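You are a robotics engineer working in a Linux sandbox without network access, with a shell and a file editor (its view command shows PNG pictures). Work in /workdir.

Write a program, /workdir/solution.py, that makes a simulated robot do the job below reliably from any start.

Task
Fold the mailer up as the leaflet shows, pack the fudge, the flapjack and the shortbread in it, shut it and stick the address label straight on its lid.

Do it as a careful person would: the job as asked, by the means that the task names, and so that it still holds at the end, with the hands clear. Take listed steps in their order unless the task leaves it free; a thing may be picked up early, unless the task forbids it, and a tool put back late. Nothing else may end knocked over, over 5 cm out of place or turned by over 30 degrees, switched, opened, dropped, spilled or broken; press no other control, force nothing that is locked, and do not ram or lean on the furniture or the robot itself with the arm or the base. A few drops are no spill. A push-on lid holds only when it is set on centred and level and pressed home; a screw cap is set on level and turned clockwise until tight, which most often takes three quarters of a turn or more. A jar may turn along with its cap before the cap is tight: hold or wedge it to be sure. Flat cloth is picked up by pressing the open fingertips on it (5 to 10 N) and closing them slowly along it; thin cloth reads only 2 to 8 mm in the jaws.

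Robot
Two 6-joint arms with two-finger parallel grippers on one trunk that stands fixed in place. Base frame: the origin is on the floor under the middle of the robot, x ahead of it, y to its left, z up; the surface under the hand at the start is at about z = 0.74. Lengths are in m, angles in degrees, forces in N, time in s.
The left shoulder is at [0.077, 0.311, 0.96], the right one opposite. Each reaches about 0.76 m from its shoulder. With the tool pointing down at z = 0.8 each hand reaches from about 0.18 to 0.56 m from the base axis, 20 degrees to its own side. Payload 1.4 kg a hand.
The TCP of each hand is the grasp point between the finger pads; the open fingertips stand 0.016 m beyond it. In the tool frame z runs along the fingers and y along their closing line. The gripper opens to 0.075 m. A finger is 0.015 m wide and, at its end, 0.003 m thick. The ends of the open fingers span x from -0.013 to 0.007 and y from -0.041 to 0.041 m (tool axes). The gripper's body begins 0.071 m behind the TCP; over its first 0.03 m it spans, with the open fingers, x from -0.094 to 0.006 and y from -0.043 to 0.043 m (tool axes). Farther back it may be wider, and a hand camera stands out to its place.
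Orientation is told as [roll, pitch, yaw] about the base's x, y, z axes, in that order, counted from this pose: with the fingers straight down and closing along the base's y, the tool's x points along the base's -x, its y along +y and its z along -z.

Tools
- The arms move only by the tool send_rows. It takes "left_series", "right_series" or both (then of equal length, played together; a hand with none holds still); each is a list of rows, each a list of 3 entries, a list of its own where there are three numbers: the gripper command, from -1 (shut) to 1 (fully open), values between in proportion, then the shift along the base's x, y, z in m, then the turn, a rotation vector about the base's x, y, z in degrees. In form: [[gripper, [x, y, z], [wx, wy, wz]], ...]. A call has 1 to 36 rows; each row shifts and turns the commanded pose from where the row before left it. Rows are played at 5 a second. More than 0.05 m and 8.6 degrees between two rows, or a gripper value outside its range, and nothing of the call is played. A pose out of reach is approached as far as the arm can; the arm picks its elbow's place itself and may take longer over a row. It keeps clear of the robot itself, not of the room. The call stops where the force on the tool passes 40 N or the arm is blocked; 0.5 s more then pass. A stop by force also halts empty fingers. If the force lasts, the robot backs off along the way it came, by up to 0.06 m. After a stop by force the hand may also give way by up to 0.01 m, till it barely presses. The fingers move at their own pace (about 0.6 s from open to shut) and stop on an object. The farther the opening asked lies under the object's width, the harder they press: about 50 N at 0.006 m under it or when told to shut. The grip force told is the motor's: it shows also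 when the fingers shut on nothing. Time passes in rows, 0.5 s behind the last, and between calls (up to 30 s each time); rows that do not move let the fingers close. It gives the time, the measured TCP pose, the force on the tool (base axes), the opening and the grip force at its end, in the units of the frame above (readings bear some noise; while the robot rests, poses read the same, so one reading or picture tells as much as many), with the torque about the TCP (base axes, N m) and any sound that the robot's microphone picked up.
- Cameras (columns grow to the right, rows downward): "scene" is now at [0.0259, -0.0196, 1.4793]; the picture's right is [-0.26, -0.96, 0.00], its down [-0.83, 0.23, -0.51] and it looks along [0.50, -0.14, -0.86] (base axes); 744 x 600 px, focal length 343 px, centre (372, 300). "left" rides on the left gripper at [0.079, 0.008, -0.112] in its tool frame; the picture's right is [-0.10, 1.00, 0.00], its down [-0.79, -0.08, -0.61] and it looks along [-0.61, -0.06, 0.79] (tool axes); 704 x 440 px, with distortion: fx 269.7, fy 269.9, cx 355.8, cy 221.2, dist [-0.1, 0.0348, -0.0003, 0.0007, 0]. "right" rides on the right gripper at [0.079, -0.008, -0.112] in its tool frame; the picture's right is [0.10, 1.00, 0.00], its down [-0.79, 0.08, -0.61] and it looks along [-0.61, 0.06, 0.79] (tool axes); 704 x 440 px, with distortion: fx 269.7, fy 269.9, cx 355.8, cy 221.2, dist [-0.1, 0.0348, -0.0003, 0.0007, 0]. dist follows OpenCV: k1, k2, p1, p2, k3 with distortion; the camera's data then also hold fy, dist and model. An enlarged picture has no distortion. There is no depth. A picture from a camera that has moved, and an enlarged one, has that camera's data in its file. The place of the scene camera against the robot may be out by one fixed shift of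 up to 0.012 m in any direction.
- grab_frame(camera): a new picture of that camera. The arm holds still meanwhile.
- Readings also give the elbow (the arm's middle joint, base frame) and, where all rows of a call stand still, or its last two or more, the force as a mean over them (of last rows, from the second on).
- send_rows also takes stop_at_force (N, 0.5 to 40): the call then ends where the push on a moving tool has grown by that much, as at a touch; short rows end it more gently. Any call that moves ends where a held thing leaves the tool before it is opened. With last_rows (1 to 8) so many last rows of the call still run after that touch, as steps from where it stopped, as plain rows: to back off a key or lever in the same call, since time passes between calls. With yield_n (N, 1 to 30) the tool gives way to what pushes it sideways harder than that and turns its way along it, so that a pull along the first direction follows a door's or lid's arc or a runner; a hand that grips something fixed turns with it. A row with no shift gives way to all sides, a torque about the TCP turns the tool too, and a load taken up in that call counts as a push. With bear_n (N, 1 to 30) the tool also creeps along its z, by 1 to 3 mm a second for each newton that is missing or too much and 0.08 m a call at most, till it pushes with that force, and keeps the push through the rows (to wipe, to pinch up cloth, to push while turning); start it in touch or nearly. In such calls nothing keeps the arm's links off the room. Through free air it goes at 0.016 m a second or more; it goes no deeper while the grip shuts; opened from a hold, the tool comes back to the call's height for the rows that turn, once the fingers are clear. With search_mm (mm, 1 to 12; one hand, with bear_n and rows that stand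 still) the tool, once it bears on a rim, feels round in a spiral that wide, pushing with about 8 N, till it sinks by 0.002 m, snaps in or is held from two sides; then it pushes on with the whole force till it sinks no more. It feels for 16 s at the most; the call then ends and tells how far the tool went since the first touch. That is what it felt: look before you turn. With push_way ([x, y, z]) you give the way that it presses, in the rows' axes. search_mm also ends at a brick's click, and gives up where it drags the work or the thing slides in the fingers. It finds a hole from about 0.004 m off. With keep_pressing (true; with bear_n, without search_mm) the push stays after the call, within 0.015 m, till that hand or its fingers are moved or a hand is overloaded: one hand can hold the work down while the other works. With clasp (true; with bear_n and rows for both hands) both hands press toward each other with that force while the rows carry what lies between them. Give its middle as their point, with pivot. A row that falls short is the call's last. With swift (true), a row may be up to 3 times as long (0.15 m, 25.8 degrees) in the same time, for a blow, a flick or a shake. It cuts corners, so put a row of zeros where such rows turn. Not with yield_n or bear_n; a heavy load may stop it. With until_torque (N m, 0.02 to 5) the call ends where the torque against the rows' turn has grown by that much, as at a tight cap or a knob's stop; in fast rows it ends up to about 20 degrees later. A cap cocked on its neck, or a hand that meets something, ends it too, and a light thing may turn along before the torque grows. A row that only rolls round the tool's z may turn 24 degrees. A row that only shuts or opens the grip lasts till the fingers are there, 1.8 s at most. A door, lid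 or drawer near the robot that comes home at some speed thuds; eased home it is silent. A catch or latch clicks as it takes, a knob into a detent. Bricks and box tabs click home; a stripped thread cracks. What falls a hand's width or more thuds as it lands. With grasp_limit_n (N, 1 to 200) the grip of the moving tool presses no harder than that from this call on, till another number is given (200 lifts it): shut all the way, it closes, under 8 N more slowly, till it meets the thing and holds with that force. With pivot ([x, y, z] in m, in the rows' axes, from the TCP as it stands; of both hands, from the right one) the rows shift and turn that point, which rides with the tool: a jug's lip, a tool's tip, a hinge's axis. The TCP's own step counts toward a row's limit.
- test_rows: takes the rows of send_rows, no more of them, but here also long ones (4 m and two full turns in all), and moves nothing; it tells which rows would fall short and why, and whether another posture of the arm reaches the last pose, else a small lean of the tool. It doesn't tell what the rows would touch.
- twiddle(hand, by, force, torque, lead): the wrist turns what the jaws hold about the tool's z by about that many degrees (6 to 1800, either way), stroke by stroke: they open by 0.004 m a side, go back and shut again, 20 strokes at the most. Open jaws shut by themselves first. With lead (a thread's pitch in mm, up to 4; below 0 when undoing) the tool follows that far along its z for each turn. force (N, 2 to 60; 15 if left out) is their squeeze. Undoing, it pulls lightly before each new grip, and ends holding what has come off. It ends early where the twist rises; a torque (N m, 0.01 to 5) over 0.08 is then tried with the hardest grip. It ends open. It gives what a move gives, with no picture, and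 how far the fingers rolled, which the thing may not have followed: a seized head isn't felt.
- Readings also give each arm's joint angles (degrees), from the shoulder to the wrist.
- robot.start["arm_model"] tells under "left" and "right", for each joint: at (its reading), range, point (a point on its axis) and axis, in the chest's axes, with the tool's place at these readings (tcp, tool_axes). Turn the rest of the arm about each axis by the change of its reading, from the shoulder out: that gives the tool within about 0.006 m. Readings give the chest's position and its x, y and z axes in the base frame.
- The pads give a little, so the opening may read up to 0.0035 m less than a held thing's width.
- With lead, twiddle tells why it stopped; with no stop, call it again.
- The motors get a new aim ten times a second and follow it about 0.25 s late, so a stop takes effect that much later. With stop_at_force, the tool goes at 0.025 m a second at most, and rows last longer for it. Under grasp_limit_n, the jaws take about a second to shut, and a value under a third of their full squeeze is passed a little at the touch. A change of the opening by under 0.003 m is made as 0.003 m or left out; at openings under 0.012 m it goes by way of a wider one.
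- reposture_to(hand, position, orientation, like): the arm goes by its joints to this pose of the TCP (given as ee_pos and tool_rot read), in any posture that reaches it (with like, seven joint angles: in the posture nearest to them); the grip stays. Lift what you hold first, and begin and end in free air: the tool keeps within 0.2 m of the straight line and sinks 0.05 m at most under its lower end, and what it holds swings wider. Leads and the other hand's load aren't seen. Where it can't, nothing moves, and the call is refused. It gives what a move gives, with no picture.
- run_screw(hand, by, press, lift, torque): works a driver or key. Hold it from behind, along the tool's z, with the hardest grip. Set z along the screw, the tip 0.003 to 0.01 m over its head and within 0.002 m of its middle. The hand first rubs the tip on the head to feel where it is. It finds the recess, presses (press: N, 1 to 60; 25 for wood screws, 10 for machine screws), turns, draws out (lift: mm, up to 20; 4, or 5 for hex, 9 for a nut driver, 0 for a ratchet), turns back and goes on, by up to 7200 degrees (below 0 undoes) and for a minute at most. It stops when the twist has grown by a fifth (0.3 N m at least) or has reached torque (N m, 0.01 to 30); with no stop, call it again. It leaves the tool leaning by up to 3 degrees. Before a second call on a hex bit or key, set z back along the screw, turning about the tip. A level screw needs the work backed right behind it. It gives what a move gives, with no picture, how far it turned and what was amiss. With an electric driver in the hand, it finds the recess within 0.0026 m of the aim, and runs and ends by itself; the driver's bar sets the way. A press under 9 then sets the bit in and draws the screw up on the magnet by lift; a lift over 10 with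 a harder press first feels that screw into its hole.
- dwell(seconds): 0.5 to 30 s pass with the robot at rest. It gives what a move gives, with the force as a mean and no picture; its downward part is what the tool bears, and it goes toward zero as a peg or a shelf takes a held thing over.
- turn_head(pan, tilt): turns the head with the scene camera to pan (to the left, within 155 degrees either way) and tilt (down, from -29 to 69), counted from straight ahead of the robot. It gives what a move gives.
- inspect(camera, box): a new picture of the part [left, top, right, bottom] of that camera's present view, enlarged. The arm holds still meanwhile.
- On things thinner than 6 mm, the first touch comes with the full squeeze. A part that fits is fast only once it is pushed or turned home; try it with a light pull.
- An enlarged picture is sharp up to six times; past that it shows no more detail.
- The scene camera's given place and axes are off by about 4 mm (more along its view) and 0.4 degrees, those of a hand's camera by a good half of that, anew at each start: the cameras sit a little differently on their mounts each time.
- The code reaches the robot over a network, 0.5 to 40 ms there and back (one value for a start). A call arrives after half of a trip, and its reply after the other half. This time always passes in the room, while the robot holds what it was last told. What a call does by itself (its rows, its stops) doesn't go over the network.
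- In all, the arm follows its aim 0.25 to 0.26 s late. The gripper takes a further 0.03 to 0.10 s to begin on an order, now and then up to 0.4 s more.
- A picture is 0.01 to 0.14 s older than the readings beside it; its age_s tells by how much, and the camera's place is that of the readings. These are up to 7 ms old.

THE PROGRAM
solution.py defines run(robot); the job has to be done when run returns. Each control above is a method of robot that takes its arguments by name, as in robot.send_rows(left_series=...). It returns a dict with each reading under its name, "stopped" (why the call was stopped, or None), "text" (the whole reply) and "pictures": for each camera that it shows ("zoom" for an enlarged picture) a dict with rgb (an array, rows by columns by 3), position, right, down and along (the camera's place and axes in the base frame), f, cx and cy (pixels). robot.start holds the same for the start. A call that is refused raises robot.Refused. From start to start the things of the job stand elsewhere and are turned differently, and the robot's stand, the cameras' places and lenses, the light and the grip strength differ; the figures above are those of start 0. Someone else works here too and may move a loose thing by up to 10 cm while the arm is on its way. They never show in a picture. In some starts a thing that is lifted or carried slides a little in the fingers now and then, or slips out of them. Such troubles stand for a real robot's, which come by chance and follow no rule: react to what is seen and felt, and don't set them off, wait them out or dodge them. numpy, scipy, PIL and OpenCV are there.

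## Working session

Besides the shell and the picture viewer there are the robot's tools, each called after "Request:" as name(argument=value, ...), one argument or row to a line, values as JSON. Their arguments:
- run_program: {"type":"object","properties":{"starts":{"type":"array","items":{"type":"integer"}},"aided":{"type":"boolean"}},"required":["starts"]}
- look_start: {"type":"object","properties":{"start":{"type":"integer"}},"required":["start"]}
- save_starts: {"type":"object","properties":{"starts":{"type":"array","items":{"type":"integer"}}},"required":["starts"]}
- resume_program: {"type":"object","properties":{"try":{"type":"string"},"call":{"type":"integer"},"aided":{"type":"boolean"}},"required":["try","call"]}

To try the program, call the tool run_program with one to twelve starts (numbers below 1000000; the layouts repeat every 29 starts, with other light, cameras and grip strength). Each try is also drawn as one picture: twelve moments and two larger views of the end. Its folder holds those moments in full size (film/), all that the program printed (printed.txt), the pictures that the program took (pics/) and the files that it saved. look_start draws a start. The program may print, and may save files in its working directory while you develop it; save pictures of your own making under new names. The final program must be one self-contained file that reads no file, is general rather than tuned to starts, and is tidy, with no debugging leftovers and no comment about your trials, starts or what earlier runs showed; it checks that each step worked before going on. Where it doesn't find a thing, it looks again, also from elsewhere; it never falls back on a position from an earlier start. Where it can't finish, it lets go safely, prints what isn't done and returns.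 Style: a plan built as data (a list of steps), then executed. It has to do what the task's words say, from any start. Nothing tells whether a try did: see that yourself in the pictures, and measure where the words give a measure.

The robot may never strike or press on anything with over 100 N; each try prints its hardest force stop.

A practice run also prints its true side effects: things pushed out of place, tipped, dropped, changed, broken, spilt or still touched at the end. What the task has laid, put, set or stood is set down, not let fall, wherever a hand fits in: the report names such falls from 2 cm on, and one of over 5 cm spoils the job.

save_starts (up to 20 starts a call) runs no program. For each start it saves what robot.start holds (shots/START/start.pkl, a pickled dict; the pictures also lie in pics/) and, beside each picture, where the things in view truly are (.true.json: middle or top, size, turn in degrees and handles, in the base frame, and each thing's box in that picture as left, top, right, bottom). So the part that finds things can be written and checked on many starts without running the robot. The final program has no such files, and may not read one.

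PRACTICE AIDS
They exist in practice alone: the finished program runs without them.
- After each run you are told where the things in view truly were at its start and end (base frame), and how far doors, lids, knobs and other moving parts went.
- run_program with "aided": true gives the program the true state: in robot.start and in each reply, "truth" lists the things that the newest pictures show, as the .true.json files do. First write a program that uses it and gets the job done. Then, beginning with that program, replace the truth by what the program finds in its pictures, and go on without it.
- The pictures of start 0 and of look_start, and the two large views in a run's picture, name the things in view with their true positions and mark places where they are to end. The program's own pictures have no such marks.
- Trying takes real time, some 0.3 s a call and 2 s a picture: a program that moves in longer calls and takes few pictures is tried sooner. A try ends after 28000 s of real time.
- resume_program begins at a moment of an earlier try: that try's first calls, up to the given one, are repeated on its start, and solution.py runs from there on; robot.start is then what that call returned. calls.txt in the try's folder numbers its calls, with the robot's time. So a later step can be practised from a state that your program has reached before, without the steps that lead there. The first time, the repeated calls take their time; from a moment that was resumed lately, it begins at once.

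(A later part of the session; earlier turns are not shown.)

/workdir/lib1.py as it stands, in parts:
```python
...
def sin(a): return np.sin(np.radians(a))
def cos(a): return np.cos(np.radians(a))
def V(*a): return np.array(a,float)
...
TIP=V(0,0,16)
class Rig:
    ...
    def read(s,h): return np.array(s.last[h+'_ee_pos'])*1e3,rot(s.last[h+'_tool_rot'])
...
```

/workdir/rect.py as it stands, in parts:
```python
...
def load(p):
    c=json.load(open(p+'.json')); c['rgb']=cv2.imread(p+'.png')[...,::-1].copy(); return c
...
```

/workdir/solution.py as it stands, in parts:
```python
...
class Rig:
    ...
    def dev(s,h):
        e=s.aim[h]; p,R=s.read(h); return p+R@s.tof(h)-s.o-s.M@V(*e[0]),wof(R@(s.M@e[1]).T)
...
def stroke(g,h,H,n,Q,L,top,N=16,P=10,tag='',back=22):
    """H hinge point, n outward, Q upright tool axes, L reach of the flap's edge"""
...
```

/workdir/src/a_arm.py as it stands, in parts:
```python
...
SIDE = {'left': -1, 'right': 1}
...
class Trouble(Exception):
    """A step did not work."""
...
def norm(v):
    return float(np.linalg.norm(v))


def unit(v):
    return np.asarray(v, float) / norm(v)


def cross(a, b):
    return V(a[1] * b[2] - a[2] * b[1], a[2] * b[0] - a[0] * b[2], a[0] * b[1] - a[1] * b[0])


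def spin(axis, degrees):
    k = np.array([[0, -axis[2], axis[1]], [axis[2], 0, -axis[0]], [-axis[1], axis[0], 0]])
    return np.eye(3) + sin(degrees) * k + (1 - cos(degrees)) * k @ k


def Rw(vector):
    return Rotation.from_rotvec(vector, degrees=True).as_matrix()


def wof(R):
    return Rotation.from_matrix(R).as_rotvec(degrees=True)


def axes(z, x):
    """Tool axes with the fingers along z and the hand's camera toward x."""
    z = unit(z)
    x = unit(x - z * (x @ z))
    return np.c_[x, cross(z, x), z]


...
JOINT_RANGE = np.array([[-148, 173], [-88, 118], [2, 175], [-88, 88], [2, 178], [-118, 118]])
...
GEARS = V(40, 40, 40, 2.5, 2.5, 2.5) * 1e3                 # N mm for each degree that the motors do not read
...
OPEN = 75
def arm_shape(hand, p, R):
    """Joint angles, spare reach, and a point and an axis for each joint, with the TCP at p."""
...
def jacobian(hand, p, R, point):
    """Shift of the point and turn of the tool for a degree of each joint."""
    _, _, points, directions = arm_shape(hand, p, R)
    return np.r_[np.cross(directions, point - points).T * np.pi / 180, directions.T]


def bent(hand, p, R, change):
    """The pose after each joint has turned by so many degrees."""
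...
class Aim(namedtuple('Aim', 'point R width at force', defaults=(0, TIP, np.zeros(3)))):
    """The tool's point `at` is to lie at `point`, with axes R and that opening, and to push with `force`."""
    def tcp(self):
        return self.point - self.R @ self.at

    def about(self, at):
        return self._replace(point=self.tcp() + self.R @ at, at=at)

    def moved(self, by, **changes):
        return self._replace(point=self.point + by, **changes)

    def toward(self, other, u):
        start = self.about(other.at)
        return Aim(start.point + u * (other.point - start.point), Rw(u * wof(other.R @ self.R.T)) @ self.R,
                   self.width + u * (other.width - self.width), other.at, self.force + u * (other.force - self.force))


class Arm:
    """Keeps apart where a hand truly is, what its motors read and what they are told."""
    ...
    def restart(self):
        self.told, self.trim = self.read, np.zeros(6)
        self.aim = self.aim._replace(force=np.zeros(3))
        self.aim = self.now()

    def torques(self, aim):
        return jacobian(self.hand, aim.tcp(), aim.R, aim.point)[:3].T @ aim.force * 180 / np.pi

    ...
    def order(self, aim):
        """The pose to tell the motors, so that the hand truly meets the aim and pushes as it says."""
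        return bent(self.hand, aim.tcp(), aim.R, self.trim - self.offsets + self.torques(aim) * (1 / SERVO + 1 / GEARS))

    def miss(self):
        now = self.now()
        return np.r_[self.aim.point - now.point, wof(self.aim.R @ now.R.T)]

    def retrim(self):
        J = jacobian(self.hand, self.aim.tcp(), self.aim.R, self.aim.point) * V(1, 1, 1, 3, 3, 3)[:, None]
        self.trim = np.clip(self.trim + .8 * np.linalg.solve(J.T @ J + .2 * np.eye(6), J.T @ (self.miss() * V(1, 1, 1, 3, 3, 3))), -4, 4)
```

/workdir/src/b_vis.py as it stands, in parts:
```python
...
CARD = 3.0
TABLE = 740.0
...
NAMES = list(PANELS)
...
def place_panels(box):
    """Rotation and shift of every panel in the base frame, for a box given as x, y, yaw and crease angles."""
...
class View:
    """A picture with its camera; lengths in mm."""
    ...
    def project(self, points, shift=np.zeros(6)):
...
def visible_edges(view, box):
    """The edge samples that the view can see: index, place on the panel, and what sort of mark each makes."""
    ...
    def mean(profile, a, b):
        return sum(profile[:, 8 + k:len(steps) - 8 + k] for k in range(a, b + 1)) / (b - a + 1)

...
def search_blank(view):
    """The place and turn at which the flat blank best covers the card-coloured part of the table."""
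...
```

```bash
cd /workdir && cat > geo.py <<'EOF'
# collision spheres for dry runs (needs a_arm loaded)
SP=np.load('/workdir/spheres.npy'); SP=np.r_[SP[6:7],SP[9:],[[0,x,y,-84,15] for x in(-82,-57,-32,-7) for y in(-26,0,26)],[[0,10,0,-125,6],[0,35,0,-122,6],[0,58,0,-120,6],[0,85,0,-116,16]]]
SP=np.r_[np.c_[SP,np.zeros(len(SP))],[[0,x,s*y,z,r,s] for s in(-1,1) for x,y,z,r in((-2,1,11,5),(-6,4,-10,8),(-16,4,-12,7),(-6,8,-35,11),(-30,8,-38,11),(-6,14,-62,12),(-30,14,-62,12),(-55,14,-62,12),(-80,14,-66,12),(-8,20,-78,12),(-80,20,-78,12))]]; LK=SP[:,0].astype(int)
def spheres(h,p,R,w=0):
    _,_,P,A=arm_shape(h,p,R); b,sh,e,wr,c,_=P; l=A[1]; k=A[4]; u=unit(c-wr); fa=unit(wr-e)
    O=np.array([p,c,wr]); M=np.array([R,np.c_[k,l,u],np.c_[cross(fa,l),l,fa]])
    return O[LK]+np.einsum('nij,nj->ni',M[LK],SP[:,1:4]+Y*SP[:,5:6]*w/2)
def gap(PL,PR):
    a,b=spheres('left',*PL),spheres('right',*PR); return (np.linalg.norm(a[:,None]-b[None],axis=-1)-SP[:,4][:,None]-SP[:,4]).min()
def plate(h,p,R,w=0):
    a=spheres(h,p,R,w); d=np.c_[a[:,0]-154,a[:,2]-859]
    return (np.linalg.norm(np.maximum(d,0),axis=1)+np.minimum(d.max(1),0)-SP[:,4]-10)[LK<2].min()
def table(h,p,R,w=0):
    a=spheres(h,p,R,w); return (a[:,2]-740-SP[:,4])[(SP[:,3]<-30)|(LK>0)].min()
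def margins(h,p,R,w=0):
    j,m,_,_=arm_shape(h,p,R); return m,np.minimum(j-JOINT_RANGE[:,0],JOINT_RANGE[:,1]-j).min(),plate(h,p,R,w),table(h,p,R,w)
EOF
cat > t4.py <<'EOF'
exec(open('vt.py').read()); exec(open('geo.py').read())
rng=np.random.default_rng(1)
pic=load('runs/020_start11/pics/004_left')
def pose(h,c,y0):
    s=SIDE[h]; x,dy,z,a,b,r=c
    R=spin(X,a*s)@spin(Y,b)@axes(-Z,V(cos(r),-s*sin(r),0))
    return V(x,y0*.7-s*dy,740+z),R
def view(h,p,R):
    s=-SIDE[h]; d=dict(pic); d['position']=(p+R@V(79,8*s,-112))/1e3; d['right']=R@V(-.1*s,1,0); d['down']=R@V(-.79,-.08*s,-.61); d['along']=R@V(-.61,-.06*s,.79); return View(d)
LAY=[dict(dict.fromkeys(NAMES[1:],0.),x=x,y=y,yaw=w) for x,y,w in((340,-140,-68),(441,-147,-88),(474,14,-123),(325,14,-120),(357,38,-105),(383,-176,-106))]
C=[]
while len(C)<250:
    c=np.round(V(rng.uniform(300,420),rng.uniform(110,190),rng.uniform(120,150),rng.uniform(-15,40),rng.uniform(-25,40),rng.uniform(20,240))/5)*5; ok=True
    for b in LAY:
        P={h:pose(h,c,b['y']) for h in SIDE}
        if gap((*P['left'],0),(*P['right'],0))<70: ok=False;break
        for h in SIDE:
            m=margins(h,*P[h])
            if m[0]<15 or m[1]<8 or m[2]<20 or m[3]<95: ok=False;break
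            v=view(h,*P[h]); i,l,_,k=visible_edges(v,b); Rs,ts=place_panels(b); uv=v.project(l@Rs[0].T+ts[0])
            if ((uv[:,1]<200)|((abs(uv[:,0]-352)>130)&(uv[:,1]<300))).sum()<170: ok=False;break
        if not ok: break
    if ok: C.append(c)
def rows(c,b,h='right'):
    p,R=pose(h,c,b['y']); v=view(h,p,R); J=jacobian(h,p,R,v.eye); M=np.zeros((6,6));M[:3,:3]=R;M[3:,3:]=R
    return np.c_[J,M,np.eye(6)[:,:3]]*V(1,1,1,5,5,5)[:,None]
s=np.r_[[1,1,1,3,3,3],[2.5]*3,[.25]*3,[3,3,.5]]; b=LAY[0]|dict(y=-60)
T=[np.c_[jacobian('right',p,R,p+R@TIP),np.zeros((6,6)),np.eye(6)[:,:3]][:3] for p,R in[(V(290,-100,760),axes(-Z,-Y)),(V(290,-100,760),spin(Y,50)@axes(-Z,-Y)),(V(400,-200,800),spin(X,50)@axes(-Z,-X)),(V(350,-80,760),axes(-Z,X-Y))]]
A=[rows(c,b) for c in C]; I=[a.T@a for a in A]
def cost(S):
    P=np.linalg.inv(sum(I[i] for i in S)+np.diag(s**-2.)); return np.sqrt(np.mean([np.diag(t@P@t.T) for t in T],0))
for n in(4,5,6,8):
    S=list(range(n))
    for _ in range(3):
        for k in range(n): S[k]=min(range(len(C)),key=lambda i:norm(cost(S[:k]+[i]+S[k+1:])))
    print(n,cost(S),sorted([tuple(int(x) for x in C[i]) for i in S],key=lambda c:c[5]))
EOF
time python3 t4.py
```

```text
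4 [0.82 0.79 0.97] [(310, 150, 145, 10, -25, 65), (345, 130, 125, 40, 20, 120), (340, 170, 120, -15, -20, 210), (410, 110, 145, 40, 10, 235)]
5 [0.72 0.74 0.91] [(310, 150, 145, 10, -25, 65), (385, 185, 130, 40, 10, 100), (420, 130, 130, -10, -10, 190), (340, 155, 125, 35, -20, 215), (410, 110, 145, 40, 10, 235)]
6 [0.69 0.67 0.83] [(310, 150, 145, 10, -25, 65), (385, 185, 130, 40, 10, 100), (340, 170, 120, -15, -20, 210), (415, 175, 120, 10, 15, 215), (340, 155, 125, 35, -20, 215), (410, 110, 145, 40, 10, 235)]
8 [0.6  0.58 0.72] [(310, 150, 145, 10, -25, 65), (310, 150, 145, 10, -25, 65), (345, 130, 125, 40, 20, 120), (345, 130, 125, 40, 20, 120), (420, 130, 130, -10, -10, 190), (345, 170, 145, -15, 0, 225), (410, 110, 145, 40, 10, 235), (370, 140, 140, 30, -20, 240)]
real	0m45.529s
user	0m40.867s
sys	0m4.839s
```

```bash
cd /workdir/src && cat > c_rig.py <<'EOF'
class Frame:
    """A level frame on the table."""

    def __init__(self, x, y, yaw, **_):
        self.origin, self.R = V(x, y, TABLE), spin(Z, yaw)

    def out(self, aim):
        return aim._replace(point=self.origin + self.R @ aim.point, R=self.R @ aim.R, force=self.R @ aim.force)

    def into(self, aim):
        return aim._replace(point=(aim.point - self.origin) @ self.R, R=self.R.T @ aim.R, force=aim.force @ self.R)


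ROOM = Frame(0, 0, -90)
# Hand poses for calibration: distance ahead, distance aside, height, lean aside, lean ahead, roll.
LOOKOUTS = ((410, 110, 145, 40, 10, 235), (340, 155, 125, 35, -20, 215), (420, 130, 130, -10, -10, 190),
            (385, 185, 130, 40, 10, 100), (310, 150, 145, 10, -25, 65))


class Rig:
    """Moves the hands and keeps track of the mailer."""

    def __init__(self, robot):
        self.robot = robot
        self.arm = {hand: Arm(hand, robot.start) for hand in SIDE}
        self.box, self.overview, self.scene_shift = None, None, np.zeros(6)

    @property
    def frame(self):
        return Frame(**self.box)

    def aim(self, hand):
        return self.frame.into(self.arm[hand].aim)

    def now(self, hand, at=None):
        return self.frame.into(self.arm[hand].now(at))

    def take(self, reply):
        for arm in self.arm.values():
            arm.take(reply)
        return reply

    def move(self, paths, frame=None, step=35, turn=7, rest=0, **options):
        """Leads each hand through its aims, both in time with each other; step and turn are the most for one row."""
        frame = frame or self.frame
        aims = {hand: [self.arm[hand].aim] for hand in paths}
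        for k in range(max(map(len, paths.values()))):
            legs = {hand: (aims[hand][-1], frame.out(path[min(k, len(path) - 1)])) for hand, path in paths.items()}
            count = int(np.ceil(max(max(norm(b.point - a.about(b.at).point) / step, norm(wof(b.R @ a.R.T)) / turn, .1) for a, b in legs.values())))
            for hand, (a, b) in legs.items():
                aims[hand] += [a.toward(b, (j + 1) / count) for j in range(count)]
        told, rows = {hand: self.arm[hand].told for hand in paths}, []
        for now in list(zip(*aims.values()))[1:] + [[path[-1] for path in aims.values()]] * rest:
            now = dict(zip(aims, now))
            goal = {hand: self.arm[hand].order(aim) for hand, aim in now.items()}
            steps = {hand: (goal[hand][0] - told[hand][0], wof(goal[hand][1] @ told[hand][1].T)) for hand in now}
            parts = int(max(max(norm(shift) / 49, norm(swing) / 8.5) for shift, swing in steps.values())) + 1
            row = {hand: [float(np.clip(now[hand].width / OPEN * 2 - 1, -1, 1)), (shift / parts / 1e3).tolist(), (swing / parts).tolist()]
                   for hand, (shift, swing) in steps.items()}
            rows += [row] * parts
            told = goal
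        for k in range(0, len(rows), 36):
            reply = self.take(self.robot.send_rows(**{hand + '_series': [row[hand] for row in rows[k:k + 36]] for hand in paths}, **options))
            if reply['stopped'] or 'out of reach' in reply['text']:
                for hand, arm in self.arm.items():
                    arm.aim = aims[hand][-1] if hand in aims else arm.aim
                    arm.restart()
                raise Trouble('the arm was stopped: %s' % (reply['stopped'] or 'out of reach'))
        for hand in paths:
            self.arm[hand].told, self.arm[hand].aim = told[hand], aims[hand][-1]

    def settle(self, *hands, within=1.5):
        """Takes out what the hands hang short of their aims."""
        for _ in range(3):
            off = [hand for hand in hands if norm(self.arm[hand].miss() * V(1, 1, 1, 2, 2, 2)) > within]
            if not off:
                return
            for hand in off:
                self.arm[hand].retrim()
            self.move({hand: [self.arm[hand].aim] for hand in off}, Frame(0, 0, 0).level(), rest=1)

    def park(self, *hands):
        hands = hands or SIDE
        for hand in hands:
            self.arm[hand].trim = np.zeros(6)
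        self.move({hand: [Aim(V(SIDE[hand] * 360, 290, 210), axes(-Z, V(SIDE[hand], -1, 0)))] for hand in hands}, ROOM)

    # ------------------------------------------------------------ looking
    def scene(self):
        self.overview = self.robot.grab_frame(camera='scene')['pictures']['scene']
        view = View(self.overview)
        view.move(self.scene_shift)
        return view

    def zoom(self, centre, radius):
        """An enlarged scene picture round that place of the base frame."""
        wide = View(self.overview)
        u, v = wide.project(centre)
        half = min(wide.f[0] * radius / ((centre - wide.eye) @ wide.R[2]), 290)
        u, v = np.clip(u, half * 1.24, wide.rgb.shape[1] - half * 1.24), np.clip(v, half, wide.rgb.shape[0] - half)
        view = View(self.robot.inspect(camera='scene', box=[int(u - half * 1.24), int(v - half), int(u + half * 1.24), int(v + half)])['pictures']['zoom'])
        view.move(self.scene_shift)
        return view

    def hand_view(self, hand, corrected=True):
        view, arm = View(self.robot.grab_frame(camera=hand)['pictures'][hand]), self.arm[hand]
        if corrected:
            (p, R), now = arm.read, arm.now(np.zeros(3))
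            view.eye = now.point + now.R @ ((view.eye - p) @ R + arm.mount[:3])
            view.R = view.R @ R @ Rw(arm.mount[3:]).T @ now.R.T
        return view

    def find_blank(self, **slack):
        box = search_blank(self.scene())
        view = self.zoom(Frame(**box).out(Aim(V(0, 80, 0), np.eye(3))).point, 290)
        box, shift, share, _ = fit(view, box, dict(x=20, y=20, yaw=4, **slack), (12, 8, 5, 3, 1.5, 1.2))
        if share < .45:
            raise Trouble('the flat mailer is not to be seen')
        self.box, self.scene_shift = box, self.scene_shift + shift

    def look(self, **slack):
        """Brings the mailer's place and the named crease angles up to date from the scene camera."""
        view = self.zoom(self.frame.origin + self.frame.R @ V(0, 60, 40), 250)
        self.box, _, share, doubt = fit(view, self.box, dict(x=10, y=10, yaw=3, **slack), (12, 8, 5, 3, 1.5, 1.2))
        return share

    def calibrate(self):
        """Learns each joint's reading error, and where the cameras sit, from hand pictures of the flat mailer."""
        weights, lines, values = V(1, 1, 1, 5, 5, 5), [], []
        centre = V(self.box['x'], self.box['y'], TABLE)
        for ahead, aside, height, lean, pitch, roll in LOOKOUTS:
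            self.move({hand: [Aim(V(s * aside - .7 * self.box['y'], ahead, height),
                                  spin(Y, s * lean) @ spin(X, -pitch) @ axes(-Z, V(s * sin(roll), cos(roll), 0)), at=np.zeros(3))]
                       for hand, s in SIDE.items()}, ROOM, rest=1)
            for k, hand in enumerate(SIDE):
                view, (p, R) = self.hand_view(hand, False), self.arm[hand].read
                _, shift, share, doubt = fit(view, self.box, dict(ex=10, ey=10, ez=8, wx=4, wy=4, wz=4), (24, 16, 10, 10, 6, 6, 3, 3, 1.5, 1.2))
                if share > .42 and max(doubt.values()) < 2.5:
                    line = np.zeros((6, 27))
                    line[:, 12 * k:12 * k + 12] = np.c_[jacobian(hand, p, R, view.eye), np.kron(np.eye(2), R)]
                    line[:, 24:] = -np.c_[np.r_[X, 0, 0, 0], np.r_[Y, 0, 0, 0], np.r_[cross(Z, view.eye - centre) * np.pi / 180, Z]]
                    lines.append(line * weights[:, None])
                    values.append(shift * weights)
        A, b = np.array(lines), np.array(values)
        spread = np.r_[np.tile([1, 1, 1, 3, 3, 3, 2.5, 2.5, 2.5, .25, .25, .25], 2), 8, 8, .4]
        if min(A[:, 0, 0].astype(bool).sum(), A[:, 0, 12].astype(bool).sum()) < 4:
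            raise Trouble('the hand cameras did not see the mailer')
        x = np.linalg.solve(np.einsum('nij,nik->jk', A, A) + np.diag(spread ** -2.), np.einsum('nij,ni->j', A, b))
        if np.sqrt(np.mean((A @ x - b) ** 2)) > 1.6:
            raise Trouble('the hand pictures do not agree')
        for k, arm in enumerate(self.arm.values()):
            arm.offsets, arm.mount = x[12 * k:12 * k + 6], x[12 * k + 6:12 * k + 12]
            arm.aim = arm.now()
        eye = View(self.overview).eye + self.scene_shift[:3]
        self.scene_shift += np.r_[V(*x[24:26], 0) + cross(Z, eye - centre) * np.radians(x[26]), 0, 0, x[26]]
        self.box.update(x=self.box['x'] + x[24], y=self.box['y'] + x[25], yaw=self.box['yaw'] + x[26])


EOF
python3 - <<'EOF'
s=open('c_rig.py').read()
s=s.replace("self.move({hand: [self.arm[hand].aim] for hand in off}, Frame(0, 0, 0).level(), rest=1)","self.move({hand: [ROOM.into(self.arm[hand].aim)] for hand in off}, ROOM, rest=1)")
open('c_rig.py','w').write(s)
EOF
cat > d_job.py <<'EOF'
WORK_X = 350
FRONT = -61.3
WALL = 68.7


def finger(hand, width):
    """The tip of the finger that faces the lid, when the hand stands over the front wall with its camera outward."""
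    return V(-2, -SIDE[hand] * (width / 2 + 1.5), 16)


class Job(Rig):
    def survey(self):
        self.park()
        self.take(self.robot.turn_head(pan=0, tilt=60))
        self.find_blank(ez=10, wx=.4, wy=.4)
        self.calibrate()
        self.park()
        self.find_blank()

    def square_up(self, y=None):
        """Drags the flat mailer, under two fingertips, to where both hands reach it."""
        goal = dict(x=WORK_X, y=self.box['y'] if y is None else y, yaw=-90)
        hand = 'left' if self.box['y'] + goal['y'] > 0 else 'right'
        s = SIDE[hand]
        on = Aim(V(s * 40, -60, CARD), axes(-Z, s * X), OPEN)
        there = self.frame.into(Frame(**goal).out(on))
        drag = 3 * unit(there.point - on.point) * min(1, norm(there.point - on.point) / 10)
        self.move({hand: [on.moved(70 * Z), on.moved(15 * Z)]})
        self.move({hand: [on, on._replace(force=-8 * Z), on._replace(force=drag - 8 * Z), there._replace(force=drag - 8 * Z)]}, step=14, turn=4, rest=1)
        self.move({hand: [there._replace(force=-8 * Z), there, there.moved(15 * Z), there.moved(80 * Z)]})
        self.park(hand)
        self.find_blank()

    def raise_front(self, hand='right'):
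        """Pinches the front wall from its crease to its edge and tips it up, stroke by stroke."""
        s = SIDE[hand]
        upright = axes(-Z, s * X)

        def pinch(tilt, width, press=14, jaws=None):
            return Aim(V(s * 50, FRONT + 2.3, CARD), spin(X, -tilt) @ upright, width if jaws is None else jaws, finger(hand, width), -press * Z)

        self.move({hand: [pinch(-2, OPEN, 0).moved(70 * Z), pinch(-2, OPEN, 0).moved(14 * Z)]})
        self.settle(hand)
        self.move({hand: [pinch(-2, OPEN, 0), pinch(-2, OPEN, 7), pinch(-2, OPEN)]}, step=7, rest=1)
        angle = 0
        for _ in range(2):
            self.move({hand: [pinch(-2, WALL * cos(angle) + 1, jaws=0)]}, rest=4, grasp_limit_n=10)
            self.peek(hand)
            span = self.arm[hand].width
            self.arm[hand].aim = self.arm[hand].aim._replace(width=0)
            self.move({hand: [pinch(50, span, jaws=0)]}, turn=5, rest=1)
            self.peek(hand)
            self.move({hand: [pinch(35, span, jaws=0), pinch(35, OPEN), pinch(35, OPEN), pinch(-2, OPEN)]})
            self.peek(hand)
            angle += 29
        self.move({hand: [pinch(0, w) for w in np.linspace(OPEN, CARD, 10)]}, rest=3, grasp_limit_n=25)
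        self.peek(hand)
        self.move({hand: [pinch(0, CARD, 3, 0), pinch(20, CARD, 3, 0)]}, turn=5, rest=1)
        self.peek(hand)
        self.move({hand: [pinch(0, CARD, 3, 0), pinch(0, CARD, 0, 30), pinch(0, CARD, 0, 30), pinch(0, CARD, 0, 30).moved(100 * Z)]})
        self.park(hand)
        self.box['front'] = 88.
        self.look(front=20, fearL=5, fearR=5)


EOF
cat > dev.py <<'EOF'
import json, pickle, base64, traceback, time
np.set_printoptions(precision=1, suppress=True, linewidth=220)
LOG = open('log.txt', 'a')
def log(*a): print(*a, file=LOG, flush=True)
TN={'front':'front wall','back':'back wall','lid':'lid','flap':'tuck flap'}
for S_,s_ in(('R','right'),('L','left')):
    for a_,b_ in(('fear','front ear'),('bear','back ear'),('wing','lid wing'),('outer','outer wall'),('top','wall top'),('inner','inner wall')): TN[a_+S_]=s_+' '+b_
TR={'mailer '+v:k for k,v in TN.items()}
class Spy:
    def __init__(s, robot, n=0): s.r, s.n, s.start, s.Refused, s.T, s.last, s.said = robot, n, robot.start, robot.Refused, {}, None, ''
    def __getattr__(s, name):
        def call(**k):
            r = s.last = getattr(s.r, name)(**k); s.n += 1
            s.seen = r.get('truth') or []
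            for x in s.seen: s.T[x['name']] = x
            if 'clock' in r: s.clock = r['clock']
            return r
        return call
    def truth(s):
        o = []
        for x in s.seen:
            if x['name'] == 'mailer': o.append('M(%d %d %d|%g t%g)' % (*(np.array(x['centre']) * 1e3 - [0, 0, 741]).round(), x['yaw'], x['tilt']))
            elif 'now' in x and abs(x['now']) > 1.5: o.append('%s=%.0f' % (TR.get(x['name'], x['name']), x['now']))
        return ' '.join(o)
def brief(b): return '(%.1f %.1f|%.1f) ' % (b['x'], b['y'], b['yaw']) + ' '.join('%s=%.0f' % (k, b[k]) for k in NAMES[1:] if abs(b[k]) > 1.5)
_fit = fit
def fit(view, box, slack, *a, **k):
    r = _fit(view, box, slack, *a, **k)
    if 'ex' not in slack: log('   fit', brief(r[0]), 'q%.2f' % r[2], ' '.join('%s~%.1f' % kv for kv in r[3].items() if kv[1] > 1.5))
    return r
class Dev(Job):
    quiet = False
    def move(s, paths, *a, **k):
        import sys
        f = sys._getframe(1); s.robot.r.tag = tag = '%s:%d' % (f.f_code.co_name, f.f_lineno)
        try: return Job.move(s, paths, *a, **k)
        finally:
            r = s.robot.last; M = s.frame.R if s.box else np.eye(3)
            extra = [l[:160] for l in r['text'].split('\n') if l and not l.startswith(('left_', 'right_', 'chest', 'head', 'clock', 'left joints', 'right joints'))]
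            o = []
            for h in paths:
                a = s.arm[h]; m = -a.miss()
                o.append(f"{h[0]} {m[:3] @ M}{m[3:] @ M} F{(a.force @ M).round().astype(int)} w{a.width:.1f}/{r[h + '_grasp_force']:.0f}")
                if LAG: o.append('lag%s' % np.round(arm_shape(h, *a.told)[0] - arm_shape(h, *a.read)[0], 2).tolist() + str(arm_shape(h, *a.read)[0].round().astype(int)))
            if tag.split(':')[0] not in ('park', 'calibrate') or extra or LAG: log(s.robot.n, '%.0fs' % r['clock'], tag, *o, *extra, s.robot.truth())
    def zoom(s, *a):
        v = Job.zoom(s, *a); log(s.robot.n, '  zoom', s.robot.truth()); return v
    def peek(s, cam='scene'):
        if cam == 'scene': s.zoom(s.frame.origin + s.frame.R @ V(0, 40, 40), 200)
        else: s.robot.grab_frame(camera=cam); log(s.robot.n, '  peek', s.robot.truth())
    def calibrate(s):
        Job.calibrate(s)
        log('cal', *[(a.offsets, a.mount) for a in s.arm.values()], s.scene_shift, brief(s.box))
    def save(s, name):
        d = {k: v for k, v in s.__dict__.items() if k not in ('robot', 'arm', 'overview')}
        d['arm'] = {h: dict(a.__dict__, aim=tuple(a.aim)) for h, a in s.arm.items()}
        d['overview'] = {k: v for k, v in s.overview.items() if k != 'rgb'}
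        pickle.dump((s.robot.n, d), open('state_%s.pkl' % name, 'wb')); log('== saved', name, 'at call', s.robot.n, '%.0fs' % s.robot.clock)
    def load(s, blob):
        s.robot.n, d = pickle.loads(base64.b64decode(blob))
        for h, a in d.pop('arm').items(): s.arm[h].__dict__.update(a, aim=Aim(*a['aim']))
        s.__dict__.update(d); s.overview['rgb'] = np.zeros((600, 744, 3), np.uint8)
LAG = False
def run(robot):
    g = DEV(Spy(robot))
    try:
        if STATE: g.load(STATE)
        main(g)
    except Exception:
        log(traceback.format_exc()[-900:]); print(traceback.format_exc()[-200:])
DEV = Dev
EOF
cd /workdir && cat > mk <<'EOF'
#!/usr/bin/env python3
"""mk [RUN STATE]: builds the development solution.py, optionally from a saved state"""
import sys,glob,base64,pickle
st=None
if len(sys.argv)>2:
    d=glob.glob(f'/workdir/runs/{sys.argv[1]}*/state_{sys.argv[2]}.pkl')[0]; b=open(d,'rb').read(); st=base64.b64encode(b).decode(); print('resume',d.split('/')[3],pickle.loads(b)[0])
open('/workdir/solution.py','w').write(''.join(open('/workdir/'+f).read() for f in('src/a_arm.py','src/b_vis.py','src/c_rig.py','src/d_job.py','src/dev.py','e.py'))+'\nSTATE=%r\n'%st)
EOF
chmod +x mk; cat > e.py <<'EOF'
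LAG=True
def main(g):
    g.survey(); g.save('survey')
    g.square_up(); g.save('square')
    g.raise_front(); g.save('front')
EOF
cat > mock.py <<'EOF'
"""mock.py [y0 ...]: dry run of solution.py without vision; prints limits that are near"""
import sys,pickle,json,os
os.makedirs('/tmp/mock',exist_ok=True); os.chdir('/tmp/mock')
exec(compile(open('/workdir/solution.py').read(),'solution.py','exec')); exec(open('/workdir/geo.py').read())
class Mock:
    class Refused(Exception): pass
    def __init__(s):
        s.start=pickle.load(open('/workdir/shots/0/start.pkl','rb')); s.st=dict(s.start); s.st['clock']=0; s.w={'left':75,'right':75}; s.seen={}
        s.P={h:Arm(h,s.st).read for h in SIDE}
    def send_rows(s,left_series=None,right_series=None,**k):
        W={h:x for h,x in(('left',left_series),('right',right_series)) if x}; w=s.seen.setdefault(s.tag,{})
        def low(k,v,lim):
            if v<lim: w[k]=min(w.get(k,1e9),round(v))
        n=len(next(iter(W.values()))); s.st['clock']+=.5+.2*n
        for i in range(n):
            for h,rows in W.items():
                g,d,r=rows[i]; p,R=s.P[h]; p=p+np.array(d)*1e3; R=Rw(r)@R; s.P[h]=p,R; s.w[h]=wd=(g+1)*37.5
                j,m,_,_=arm_shape(h,p,R); low(h[0]+' reach',m,12); low(h[0]+' plate',plate(h,p,R,wd),8); low(h[0]+' table',table(h,p,R,wd),8)
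                for q in range(6): low(h[0]+' j%d'%(q+1),min(j[q]-JOINT_RANGE[q,0],JOINT_RANGE[q,1]-j[q]),7)
            low('gap',gap((*s.P['left'],s.w['left']),(*s.P['right'],s.w['right'])),18)
        for h in W: s.st[h+'_gripper_width']=max(s.w[h],2)/1e3
        s.st['text']=''; return dict(s.st)
    def dwell(s,**k): return dict(s.st)
    turn_head=dwell
class Dry(Dev):
    def move(s,paths,*a,**k):
        f=sys._getframe(1); s.robot.r.tag='%s:%d'%(f.f_code.co_name,f.f_lineno); Job.move(s,paths,*a,**k)
        for h,a in s.arm.items(): a.read=bent(h,a.aim.tcp(),a.aim.R,a.torques(a.aim)/GEARS)
    def look(s,*a,**k): return 1
    def peek(s,*a): pass
    def save(s,*a): pass
    def survey(s): s.park(); s.box=dict(dict.fromkeys(NAMES[1:],0.),x=WORK_X+10,y=Y0,yaw=-88)
    def find_blank(s): s.box.update(x=WORK_X,yaw=-90)
if os.path.exists('/workdir/dry.py'): exec(open('/workdir/dry.py').read())
for Y0 in [float(a) for a in sys.argv[1:]] or [-60]:
    m=Mock(); g=Dry(Spy(m)); main(g); print('y0',Y0,'%.0fs'%m.st['clock'])
    for k,w in m.seen.items():
        if w: print('  ',k,w)
EOF
./mk && python3 mock.py -176 -100 -30 30 100
```

```text
y0 -176.0 36s
   raise_front:624 {'r plate': -4}
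   raise_front:631 {'r table': -15}
   raise_front:633 {'r table': -8, 'r plate': -4}
   raise_front:636 {'r plate': 1}
y0 -100.0 37s
   raise_front:624 {'r plate': -2}
   raise_front:631 {'r table': -18}
   raise_front:633 {'r table': -11, 'r plate': -2}
   raise_front:636 {'r plate': 3}
y0 -30.0 39s
   raise_front:624 {'r plate': -1}
   raise_front:631 {'r table': -22, 'r j4': 2}
   raise_front:633 {'r table': -15, 'r plate': -1}
   raise_front:636 {'r plate': 3}
y0 30.0 40s
   raise_front:624 {'r plate': 0}
   raise_front:631 {'r table': -27, 'r reach': -5, 'r j4': -17}
   raise_front:633 {'r reach': 10, 'r table': -20, 'r j4': -3, 'r plate': 0}
   raise_front:636 {'r plate': 4}
y0 100.0 40s
   raise_front:624 {'r plate': 0, 'r table': 4}
   raise_front:627 {'r table': 7}
   raise_front:631 {'r table': -36, 'r reach': -51, 'r j4': -16}
   raise_front:633 {'r reach': -37, 'r table': -29, 'r j4': -13, 'r plate': 0}
   raise_front:636 {'r plate': 5, 'r table': 4}
```

```bash
cd /workdir && sed -i 's/^WORK_X = 350/WORK_X = 358/' src/d_job.py && ./mk && python3 mock.py -106
```

```text
y0 -106.0 37s
   raise_front:624 {'r plate': 6}
   raise_front:631 {'r table': -18}
   raise_front:633 {'r table': -11, 'r plate': 6}
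```

Request:
run_program(
  starts=[11],
  aided=true,
)

```text
start 11: the program ran to its end; ended at 37 s after 31 calls; force stops 0; side effects: bakes box is still touched; bakes box front is still touched; picture: runs/022_start11/film.png
truly, at the start (base frame, m): mailer middle [0.342, -0.106, 0.741], turned -85.0 degrees; fudge middle [0.335, 0.254, 0.756], turned -86.0 degrees; mailer inside top [0.346, -0.106, 0.743], turned -85.0 degrees; flapjack middle [0.422, 0.264, 0.756], turned -83.0 degrees; shortbread middle [0.508, 0.275, 0.756], turned -80.0 degrees; address label middle [0.362, -0.491, 0.815], turned -59.0 degrees; orange t-shirt middle [0.321, 0.461, 0.751], its own corners (two of the hem, then the upper outer ends) [[0.44, 0.485, 0.753], [0.438, 0.42, 0.749], [0.352, 0.391, 0.749], [0.353, 0.534, 0.751]], the middle of its top edge [0.446, 0.464, 0.748], 27% lying open; mailer front wall middle [0.246, -0.114, 0.741], turned to 0.0 degrees (shut 90.0, open 0.0); mailer right front ear middle [0.257, -0.236, 0.741], turned to -0.0 degrees (shut 90.0, open 0.0); mailer right outer wall middle [0.352, -0.239, 0.741], turned to 0.0 degrees (shut 90.0, open 0.0); mailer right wall top middle [0.355, -0.277, 0.741], turned to 0.0 degrees (shut 90.0, open 0.0); mailer back wall middle [0.438, -0.099, 0.741], turned to -0.0 degrees (shut 90.0, open 0.0); mailer right back ear middle [0.446, -0.221, 0.741], turned to 0.0 degrees (shut 90.0, open 0.0); mailer right inner wall middle [0.358, -0.314, 0.741], turned to 0.0 degrees (shut 90.0, open 0.0); mailer left front ear middle [0.237, 0.008, 0.741], turned to -0.0 degrees (shut 90.0, open 0.0); mailer left outer wall middle [0.331, 0.026, 0.741], turned to 0.0 degrees (shut 90.0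, open 0.0)
truly, at the end (base frame, m): mailer middle [0.351, -0.106, 0.742], turned -85.0 degrees; fudge middle [0.335, 0.254, 0.756], turned -86.0 degrees; mailer inside top [0.355, -0.105, 0.743], turned -85.0 degrees; flapjack middle [0.422, 0.264, 0.756], turned -83.0 degrees; shortbread middle [0.508, 0.275, 0.756], turned -80.0 degrees; mailer front wall middle [0.255, -0.113, 0.741], turned to 0.0 degrees (shut 90.0, open 0.0); mailer right front ear middle [0.266, -0.235, 0.742], turned to 0.0 degrees (shut 90.0, open 0.0); mailer right outer wall middle [0.361, -0.238, 0.742], turned to 0.0 degrees (shut 90.0, open 0.0); mailer right wall top middle [0.364, -0.276, 0.742], turned to 0.0 degrees (shut 90.0, open 0.0); mailer left front ear middle [0.246, 0.009, 0.742], turned to 0.0 degrees (shut 90.0, open 0.0); mailer right inner wall middle [0.367, -0.313, 0.742], turned to 0.0 degrees (shut 90.0, open 0.0); mailer back wall middle [0.446, -0.098, 0.742], turned to -0.0 degrees (shut 90.0, open 0.0); mailer right back ear middle [0.455, -0.22, 0.742], turned to 0.0 degrees (shut 90.0, open 0.0); mailer left outer wall middle [0.34, 0.027, 0.742], turned to 0.0 degrees (shut 90.0, open 0.0); orange t-shirt middle [0.321, 0.461, 0.751], its own corners (two of the hem, then the upper outer ends) [[0.44, 0.485, 0.753], [0.438, 0.42, 0.749], [0.352, 0.391, 0.749], [0.353, 0.534, 0.751]], the middle of its top edge [0.446, 0.464, 0.748], 27% lying open; mailer left wall top middle [0.337, 0.065, 0.742], turned to -0.0 degrees (shut 90.0, open 0.0)
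truly, parts that move: mailer front wall turns from 90 (shut) to 0 (open) degrees: 0 at the start, 0 to 0 on the way, 0 at the end; mailer right front ear turns from 90 (shut) to 0 (open) degrees: -0 at the start, -0 to -0 on the way, 0 at the end; mailer right outer wall turns from 90 (shut) to 0 (open) degrees: 0 at the start, 0 to 0 on the way, 0 at the end; mailer right wall top turns from 90 (shut) to 0 (open) degrees: 0 at the start, 0 to 0 on the way, 0 at the end; mailer back wall turns from 90 (shut) to 0 (open) degrees: -0 at the start, -0 to -0 on the way, -0 at the end; mailer right back ear turns from 90 (shut) to 0 (open) degrees: 0 at the start, 0 to 0 on the way, 0 at the end; mailer right inner wall turns from 90 (shut) to 0 (open) degrees: 0 at the start, 0 to 0 on the way, 0 at the end; mailer left front ear turns from 90 (shut) to 0 (open) degrees: -0 at the start, -0 to -0 on the way, 0 at the end
~~^^^^^^^^^^^^^^^^^^^
  File "solution.py", line 490, in move
    raise Trouble('the arm was stopped: %s' % (reply['stopped'] or 'out of reach'))
<run_path>.Trouble: the arm was stopped: out of reach
```

```bash
cd /workdir && cut -c1-420 runs/022_start11/log.txt; tail -3 runs/022_start11/calls.txt
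```

```text
1 2s park:508 l [-0.7  0.5 -0.1][0.1 0.3 0.4] F[-4  2 -2] w0.0/41 lag[0.05, -0.19, 0.1, -0.18, -0.17, -0.35][ -7  -2 110  72  90 -51] r [1.6 1.1 1.2][-0.1  0.2 -0. ] F[8 1 3] w0.0/36 lag[-0.34, -0.49, 0.71, -0.42, -0.09, -0.34][ -6  -2 109  73  90 -51] M(342 -106 0|-85 t0)
4   zoom M(342 -106 0|-85 t0)
   fit (332.8 -105.4|-85.4)  q0.69 x~1.7 y~2.4 ez~1.6
5 7s calibrate:554 l [-0.7  0.4  2.3][ 0.2  0.  -0.1] F[-1 -3  0] w0.0/41 lag[0.08, 0.25, 0.21, -0.44, -0.11, 0.2][18 40 87 50 49 70] r [ 2.9 -0.5  3.1][ 0.2 -0.2  0.1] F[0 0 1] w0.0/37 lag[0.35, 0.36, 0.29, -0.78, -0.3, 0.54][-2 41 87 67 52 44] M(342 -106 0|-85 t0)
8 10s calibrate:554 l [ 0.9 -1.  -0.8][-0.5 -0.2  0.4] F[ 1  6 -1] w0.0/40 lag[-0.17, -0.13, -0.17, 0.21, 0.01, -0.7][ 22   7 140  -1  68  70] r [-0.7  0.6 -0.5][-0.6  0.2  0.3] F[1 4 0] w0.0/36 lag[-0.18, -0.69, 0.72, -0.76, 0.03, 0.09][-10   7 137  19  54  37] M(342 -106 0|-85 t0)
11 13s calibrate:554 l [0.3 0.2 1.5][ 0.3 -0.8  0.2] F[-4 -3 -2] w0.0/41 lag[0.14, 0.79, -0.96, 0.88, 0.39, -0.03][ 35  44  68  65 103  44] r [ 0.1 -1.1  0.4][ 0.   0.4 -0.3] F[ 2 -5 -1] w0.0/36 lag[0.15, 0.34, -0.39, 0.12, 0.34, -0.23][ 17  28  94  51 102  26] M(342 -106 0|-85 t0)
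14 17s calibrate:554 l [ 0.9 -0.3  1.3][ 0.3  0.1 -0.1] F[2 3 0] w0.0/41 lag[-0.25, 0.32, -0.08, 0.12, -0.25, -0.18][ 18  28  98  51  49 -64] r [ 0.7 -0.5  0.5][ 0.2 -0.6 -0.1] F[-1 -3  0] w0.0/36 lag[-0.09, 0.49, -0.4, 0.43, -0.45, -0.41][ -5  29  97  70  52 -94] M(342 -106 0|-85 t0)
17 20s calibrate:554 l [-1.1  0.3  0.3][-0.5  0.4  0.2] F[1 1 0] w0.0/41 lag[0.26, -0.25, 0.64, -1.06, 0.25, -0.08][ 55   5 128  26 105 -60] r [0.7 0.6 0.8][-0.4  0.  -0.1] F[0 3 0] w0.0/36 lag[0.39, -0.28, 0.58, -0.65, 0.3, 0.14][ 29 -21 150  25  94 -85] M(342 -106 0|-85 t0)
cal (array([ 0.2,  0.3,  0.3,  1.1, -0.9,  0.1]), array([ 2.3, -2.3,  0. ,  0. ,  0. ,  0.1])) (array([ 0.6,  0. ,  0.6,  1.2, -3.6,  0.5]), array([-2.3,  2.8,  0.5,  0.1, -0.1, -0.1])) [  1.6  -3.5 -11.5  -0.2   0.1  -0.3] (333.8 -110.6|-85.7) 
20 24s park:508 l [-0.1 -0.4  0.5][0.4 0.3 0. ] F[ 1 -2 -1] w0.0/40 lag[-0.18, 0.46, -0.31, 0.23, -0.3, -0.22][ -6  -3 110  71  91 -51] r [ 0.8 -0.7  2.1][-0.1 -0.4  0.2] F[-2 -6 -4] w0.0/36 lag[-0.11, 0.18, 0.26, -0.43, -0.42, 0.11][ -7  -2 109  71  87 -52] M(342 -106 0|-85 t0)
22   zoom M(342 -106 0|-85 t0)
   fit (333.7 -110.7|-85.7)  q0.69 
== saved survey at call 22 24s
23 26s square_up:608 r [-0.1  3.1  3.2][ 0.2  0.3 -0.5] F[1 0 2] w74.9/0 lag[0.47, 0.35, 0.59, -0.65, 0.1, -0.07][ 40  22 130  27  86 -53] M(342 -106 0|-85 t0)
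24 28s square_up:609 r [ 1.3 -1.4 -0.8][-0.4 -0.2  0.9] F[ 4 -7  7] w74.9/0 lag[-0.2, 0.93, -0.18, -2.81, -0.02, 0.19][ 38  28 125  25  86 -53] M(350 -106 0|-85 t0)
25 30s square_up:610 r [ 2.9 -2.4 -1.4][-0.6 -0.2  0.6] F[ 2 -1 -4] w74.9/0 lag[0.23, 0.06, -0.52, -0.13, 0.15, 0.79][ 38  16 120  43  86 -52] M(351 -106 0|-85 t0)
26 32s park:508 r [-1.6 -2.4 -2.1][-0.2 -0.1  0.2] F[ 0 -5 -4] w0.0/40 lag[-0.4, 0.42, -0.92, 0.35, -0.16, -0.16][ -7  -3 110  71  87 -52] M(351 -106 0|-85 t0)
28   zoom M(351 -106 0|-85 t0)
   fit (342.7 -109.9|-85.9)  q0.69 
== saved square at call 28 32s
29 35s raise_front:622 r [-1.2  1.2  0.8][ 0.1  0.5 -0.4] F[-1  0  3] w74.9/0 lag[0.2, 0.18, 0.13, 0.1, 0.33, -0.22][ 44  17 139  20  87 -50] M(351 -106 0|-85 t0)
30 36s settle:502 r [ 0.6 -1.2 -0.4][ 0.  -0.1 -0.1] F[0 0 1] w74.9/0 lag[0.03, 0.21, -0.15, 0.21, 0.19, -0.38][ 44  17 140  20  88 -50] M(351 -106 0|-85 t0)
31 37s raise_front:624 r [0. 0. 0.][0. 0. 0.] F[-1  2  9] w74.9/0 lag[0.0, 0.0, 0.0, 0.0, 0.0, 0.0][ 44  20 140  17  87 -50] right hand out of reach, approached as far as the arm can: row 4 (row 4: the arm would meet the robot's body; short by 0.008 m and 2.0 degrees) M(351 -106 1|-85 t0)
Traceback (most recent call last):
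  File "solution.py", line 713, in run
    main(g)
    ~~~~^^^
  File "solution.py", line 721, in main
    g.raise_front(); g.save('front')
    ~~~~~~~~~~~~~^^
  File "solution.py", line 624, in raise_front
    self.move({hand: [pinch(-2, OPEN, 0), pinch(-2, OPEN, 7), pinch(-2, OPEN)]}, step=7, rest=1)
    ~~~~~~~~~^^^^^^^^^^^^^^^^^^^^^^^^^^^^^^^^^^^^^^^^^^^^^^^^^^^^^^^^^^^^^^^^^^^^^^^^^^^^^^^^^^^
  File "solution.py", line 681, in move
    try: return Job.move(s, paths, *a, **k)
                ~~~~~~~~^^^^^^^^^^^^^^^^^^^
  File "solution.py", line 490, in move
    raise Trouble('the arm was stopped: %s' % (reply['stopped'] or 'out of reach'))
<run_path>.Trouble: the arm was stopped: out of reach

29 35.0 s send_rows
30 35.9 s send_rows
31 37.2 s send_rows
```

```bash
cd /workdir && python3 - <<'EOF'
s=open('src/d_job.py').read()
s=s.replace("WORK_X = 358","WORK_X = 368")
s=s.replace("""        drag = 3 * unit""","""        drag = 5 * unit""")
s=s.replace("""        self.move({hand: [on, on._replace(force=-8 * Z), on._replace(force=drag - 8 * Z), there._replace(force=drag - 8 * Z)]}, step=14, turn=4, rest=1)
        self.move({hand: [there._replace(force=-8 * Z), there,""","""        self.move({hand: [on, on._replace(force=-7 * Z), on._replace(force=-14 * Z)]}, step=10, rest=1)
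        self.move({hand: [on._replace(force=drag - 14 * Z), there._replace(force=drag - 14 * Z)]}, step=12, turn=3, rest=1)
        self.move({hand: [there._replace(force=-14 * Z), there._replace(force=-7 * Z), there,""")
s=s.replace("on = Aim(V(s * 40, -60, CARD)","on = Aim(V(s * 40, max(-60, 300 - min(self.box['x'], WORK_X)), CARD)")
s=s.replace("press=14, jaws","press=12, jaws").replace("grasp_limit_n=10","grasp_limit_n=9")
open('src/d_job.py','w').write(s)
s=open('src/c_rig.py').read()
s=s.replace("[1, 1, 1, 3, 3, 3, 2.5, 2.5, 2.5, .25, .25, .25], 2), 8, 8, .4]","[.6, .6, .6, 3, 3, 3, 2.5, 2.5, 2.5, .25, .25, .25], 2), 10, 10, .4]")
open('src/c_rig.py','w').write(s)
EOF
cat > e.py <<'EOF'
LAG=True
def main(g):
    g.square_up(); g.save('square')
    g.raise_front(); g.save('front')
EOF
./mk 022 survey; cat > /tmp/e0 <<'EOF'
EOF
sed -i 's/m=Mock(); g=Dry(Spy(m)); main(g)/m=Mock(); g=Dry(Spy(m)); g.survey(); main(g)/' mock.py; python3 mock.py -110
```

```text
resume 022_start11 22
y0 -110.0 38s
   raise_front:632 {'r table': -14, 'r j4': 5}
   raise_front:634 {'r table': -7}
```

Request:
resume_program(
  try="022_start11",
  call=22,
  aided=true,
)

```text
start 11: the program ran to its end; ended at 62 s after 29 calls; force stops 0; side effects: none; picture: runs/023_start11/film.png
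truly, at the start (base frame, m): mailer middle [0.342, -0.106, 0.741], turned -85.0 degrees; fudge middle [0.335, 0.254, 0.756], turned -86.0 degrees; mailer inside top [0.346, -0.106, 0.743], turned -85.0 degrees; flapjack middle [0.422, 0.264, 0.756], turned -83.0 degrees; shortbread middle [0.508, 0.275, 0.756], turned -80.0 degrees; address label middle [0.362, -0.491, 0.815], turned -59.0 degrees; orange t-shirt middle [0.321, 0.461, 0.751], its own corners (two of the hem, then the upper outer ends) [[0.44, 0.485, 0.753], [0.438, 0.42, 0.749], [0.352, 0.391, 0.749], [0.353, 0.534, 0.751]], the middle of its top edge [0.446, 0.464, 0.748], 27% lying open; mailer front wall middle [0.246, -0.114, 0.741], turned to 0.0 degrees (shut 90.0, open 0.0); mailer right front ear middle [0.257, -0.236, 0.741], turned to -0.0 degrees (shut 90.0, open 0.0); mailer right outer wall middle [0.352, -0.239, 0.741], turned to 0.0 degrees (shut 90.0, open 0.0); mailer right wall top middle [0.355, -0.277, 0.741], turned to 0.0 degrees (shut 90.0, open 0.0); mailer back wall middle [0.438, -0.099, 0.741], turned to -0.0 degrees (shut 90.0, open 0.0); mailer right back ear middle [0.446, -0.221, 0.741], turned to 0.0 degrees (shut 90.0, open 0.0); mailer right inner wall middle [0.358, -0.314, 0.741], turned to 0.0 degrees (shut 90.0, open 0.0); mailer left front ear middle [0.237, 0.008, 0.741], turned to -0.0 degrees (shut 90.0, open 0.0); mailer left outer wall middle [0.331, 0.026, 0.741], turned to 0.0 degrees (shut 90.0, open 0.0)
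truly, at the end (base frame, m): mailer middle [0.366, -0.104, 0.742], turned -85.0 degrees; fudge middle [0.335, 0.254, 0.756], turned -86.0 degrees; mailer inside top [0.37, -0.104, 0.743], turned -85.0 degrees; flapjack middle [0.422, 0.264, 0.756], turned -83.0 degrees; shortbread middle [0.508, 0.275, 0.756], turned -80.0 degrees; address label middle [0.362, -0.491, 0.815], turned -59.0 degrees; mailer right front ear middle [0.296, -0.233, 0.768], turned to 0.0 degrees (shut 90.0, open 0.0); orange t-shirt middle [0.321, 0.461, 0.751], its own corners (two of the hem, then the upper outer ends) [[0.44, 0.485, 0.753], [0.438, 0.42, 0.749], [0.352, 0.391, 0.749], [0.353, 0.534, 0.751]], the middle of its top edge [0.446, 0.464, 0.748], 27% lying open; label feeder middle [0.394, -0.471, 0.777], turned -59.0 degrees; mailer right inner wall middle [0.384, -0.311, 0.742], turned to 0.1 degrees (shut 90.0, open 0.0); mailer right wall top middle [0.381, -0.274, 0.742], turned to 0.1 degrees (shut 90.0, open 0.0); mailer right outer wall middle [0.377, -0.236, 0.742], turned to 0.0 degrees (shut 90.0, open 0.0); home bakes board middle [0.422, 0.264, 0.744], turned -83.0 degrees; mailer front wall middle [0.284, -0.111, 0.769], turned to 54.0 degrees (shut 90.0, open 0.0); mailer right back ear middle [0.471, -0.218, 0.742], turned to 0.3 degrees (shut 90.0, open 0.0); mailer left inner wall middle [0.347, 0.103, 0.742], turned to 0.1 degrees (shut 90.0, open 0.0)
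truly, parts that move: mailer front wall turns from 90 (shut) to 0 (open) degrees: 0 at the start, 0 to 106.6 on the way, 54 at the end; mailer right front ear turns from 90 (shut) to 0 (open) degrees: -0 at the start, -0 to -0 on the way, 0 at the end; mailer right outer wall turns from 90 (shut) to 0 (open) degrees: 0 at the start, 0 to 0.5 on the way, 0 at the end; mailer right wall top turns from 90 (shut) to 0 (open) degrees: 0 at the start, -0.1 to 0.1 on the way, 0.1 at the end; mailer back wall turns from 90 (shut) to 0 (open) degrees: -0 at the start, -0.1 to 0.4 on the way, -0.1 at the end; mailer right back ear turns from 90 (shut) to 0 (open) degrees: 0 at the start, 0 to 0.3 on the way, 0.3 at the end; mailer right inner wall turns from 90 (shut) to 0 (open) degrees: 0 at the start, -0.1 to 0.1 on the way, 0.1 at the end; mailer left front ear turns from 90 (shut) to 0 (open) degrees: -0 at the start, -0 to -0 on the way, -0 at the end
```

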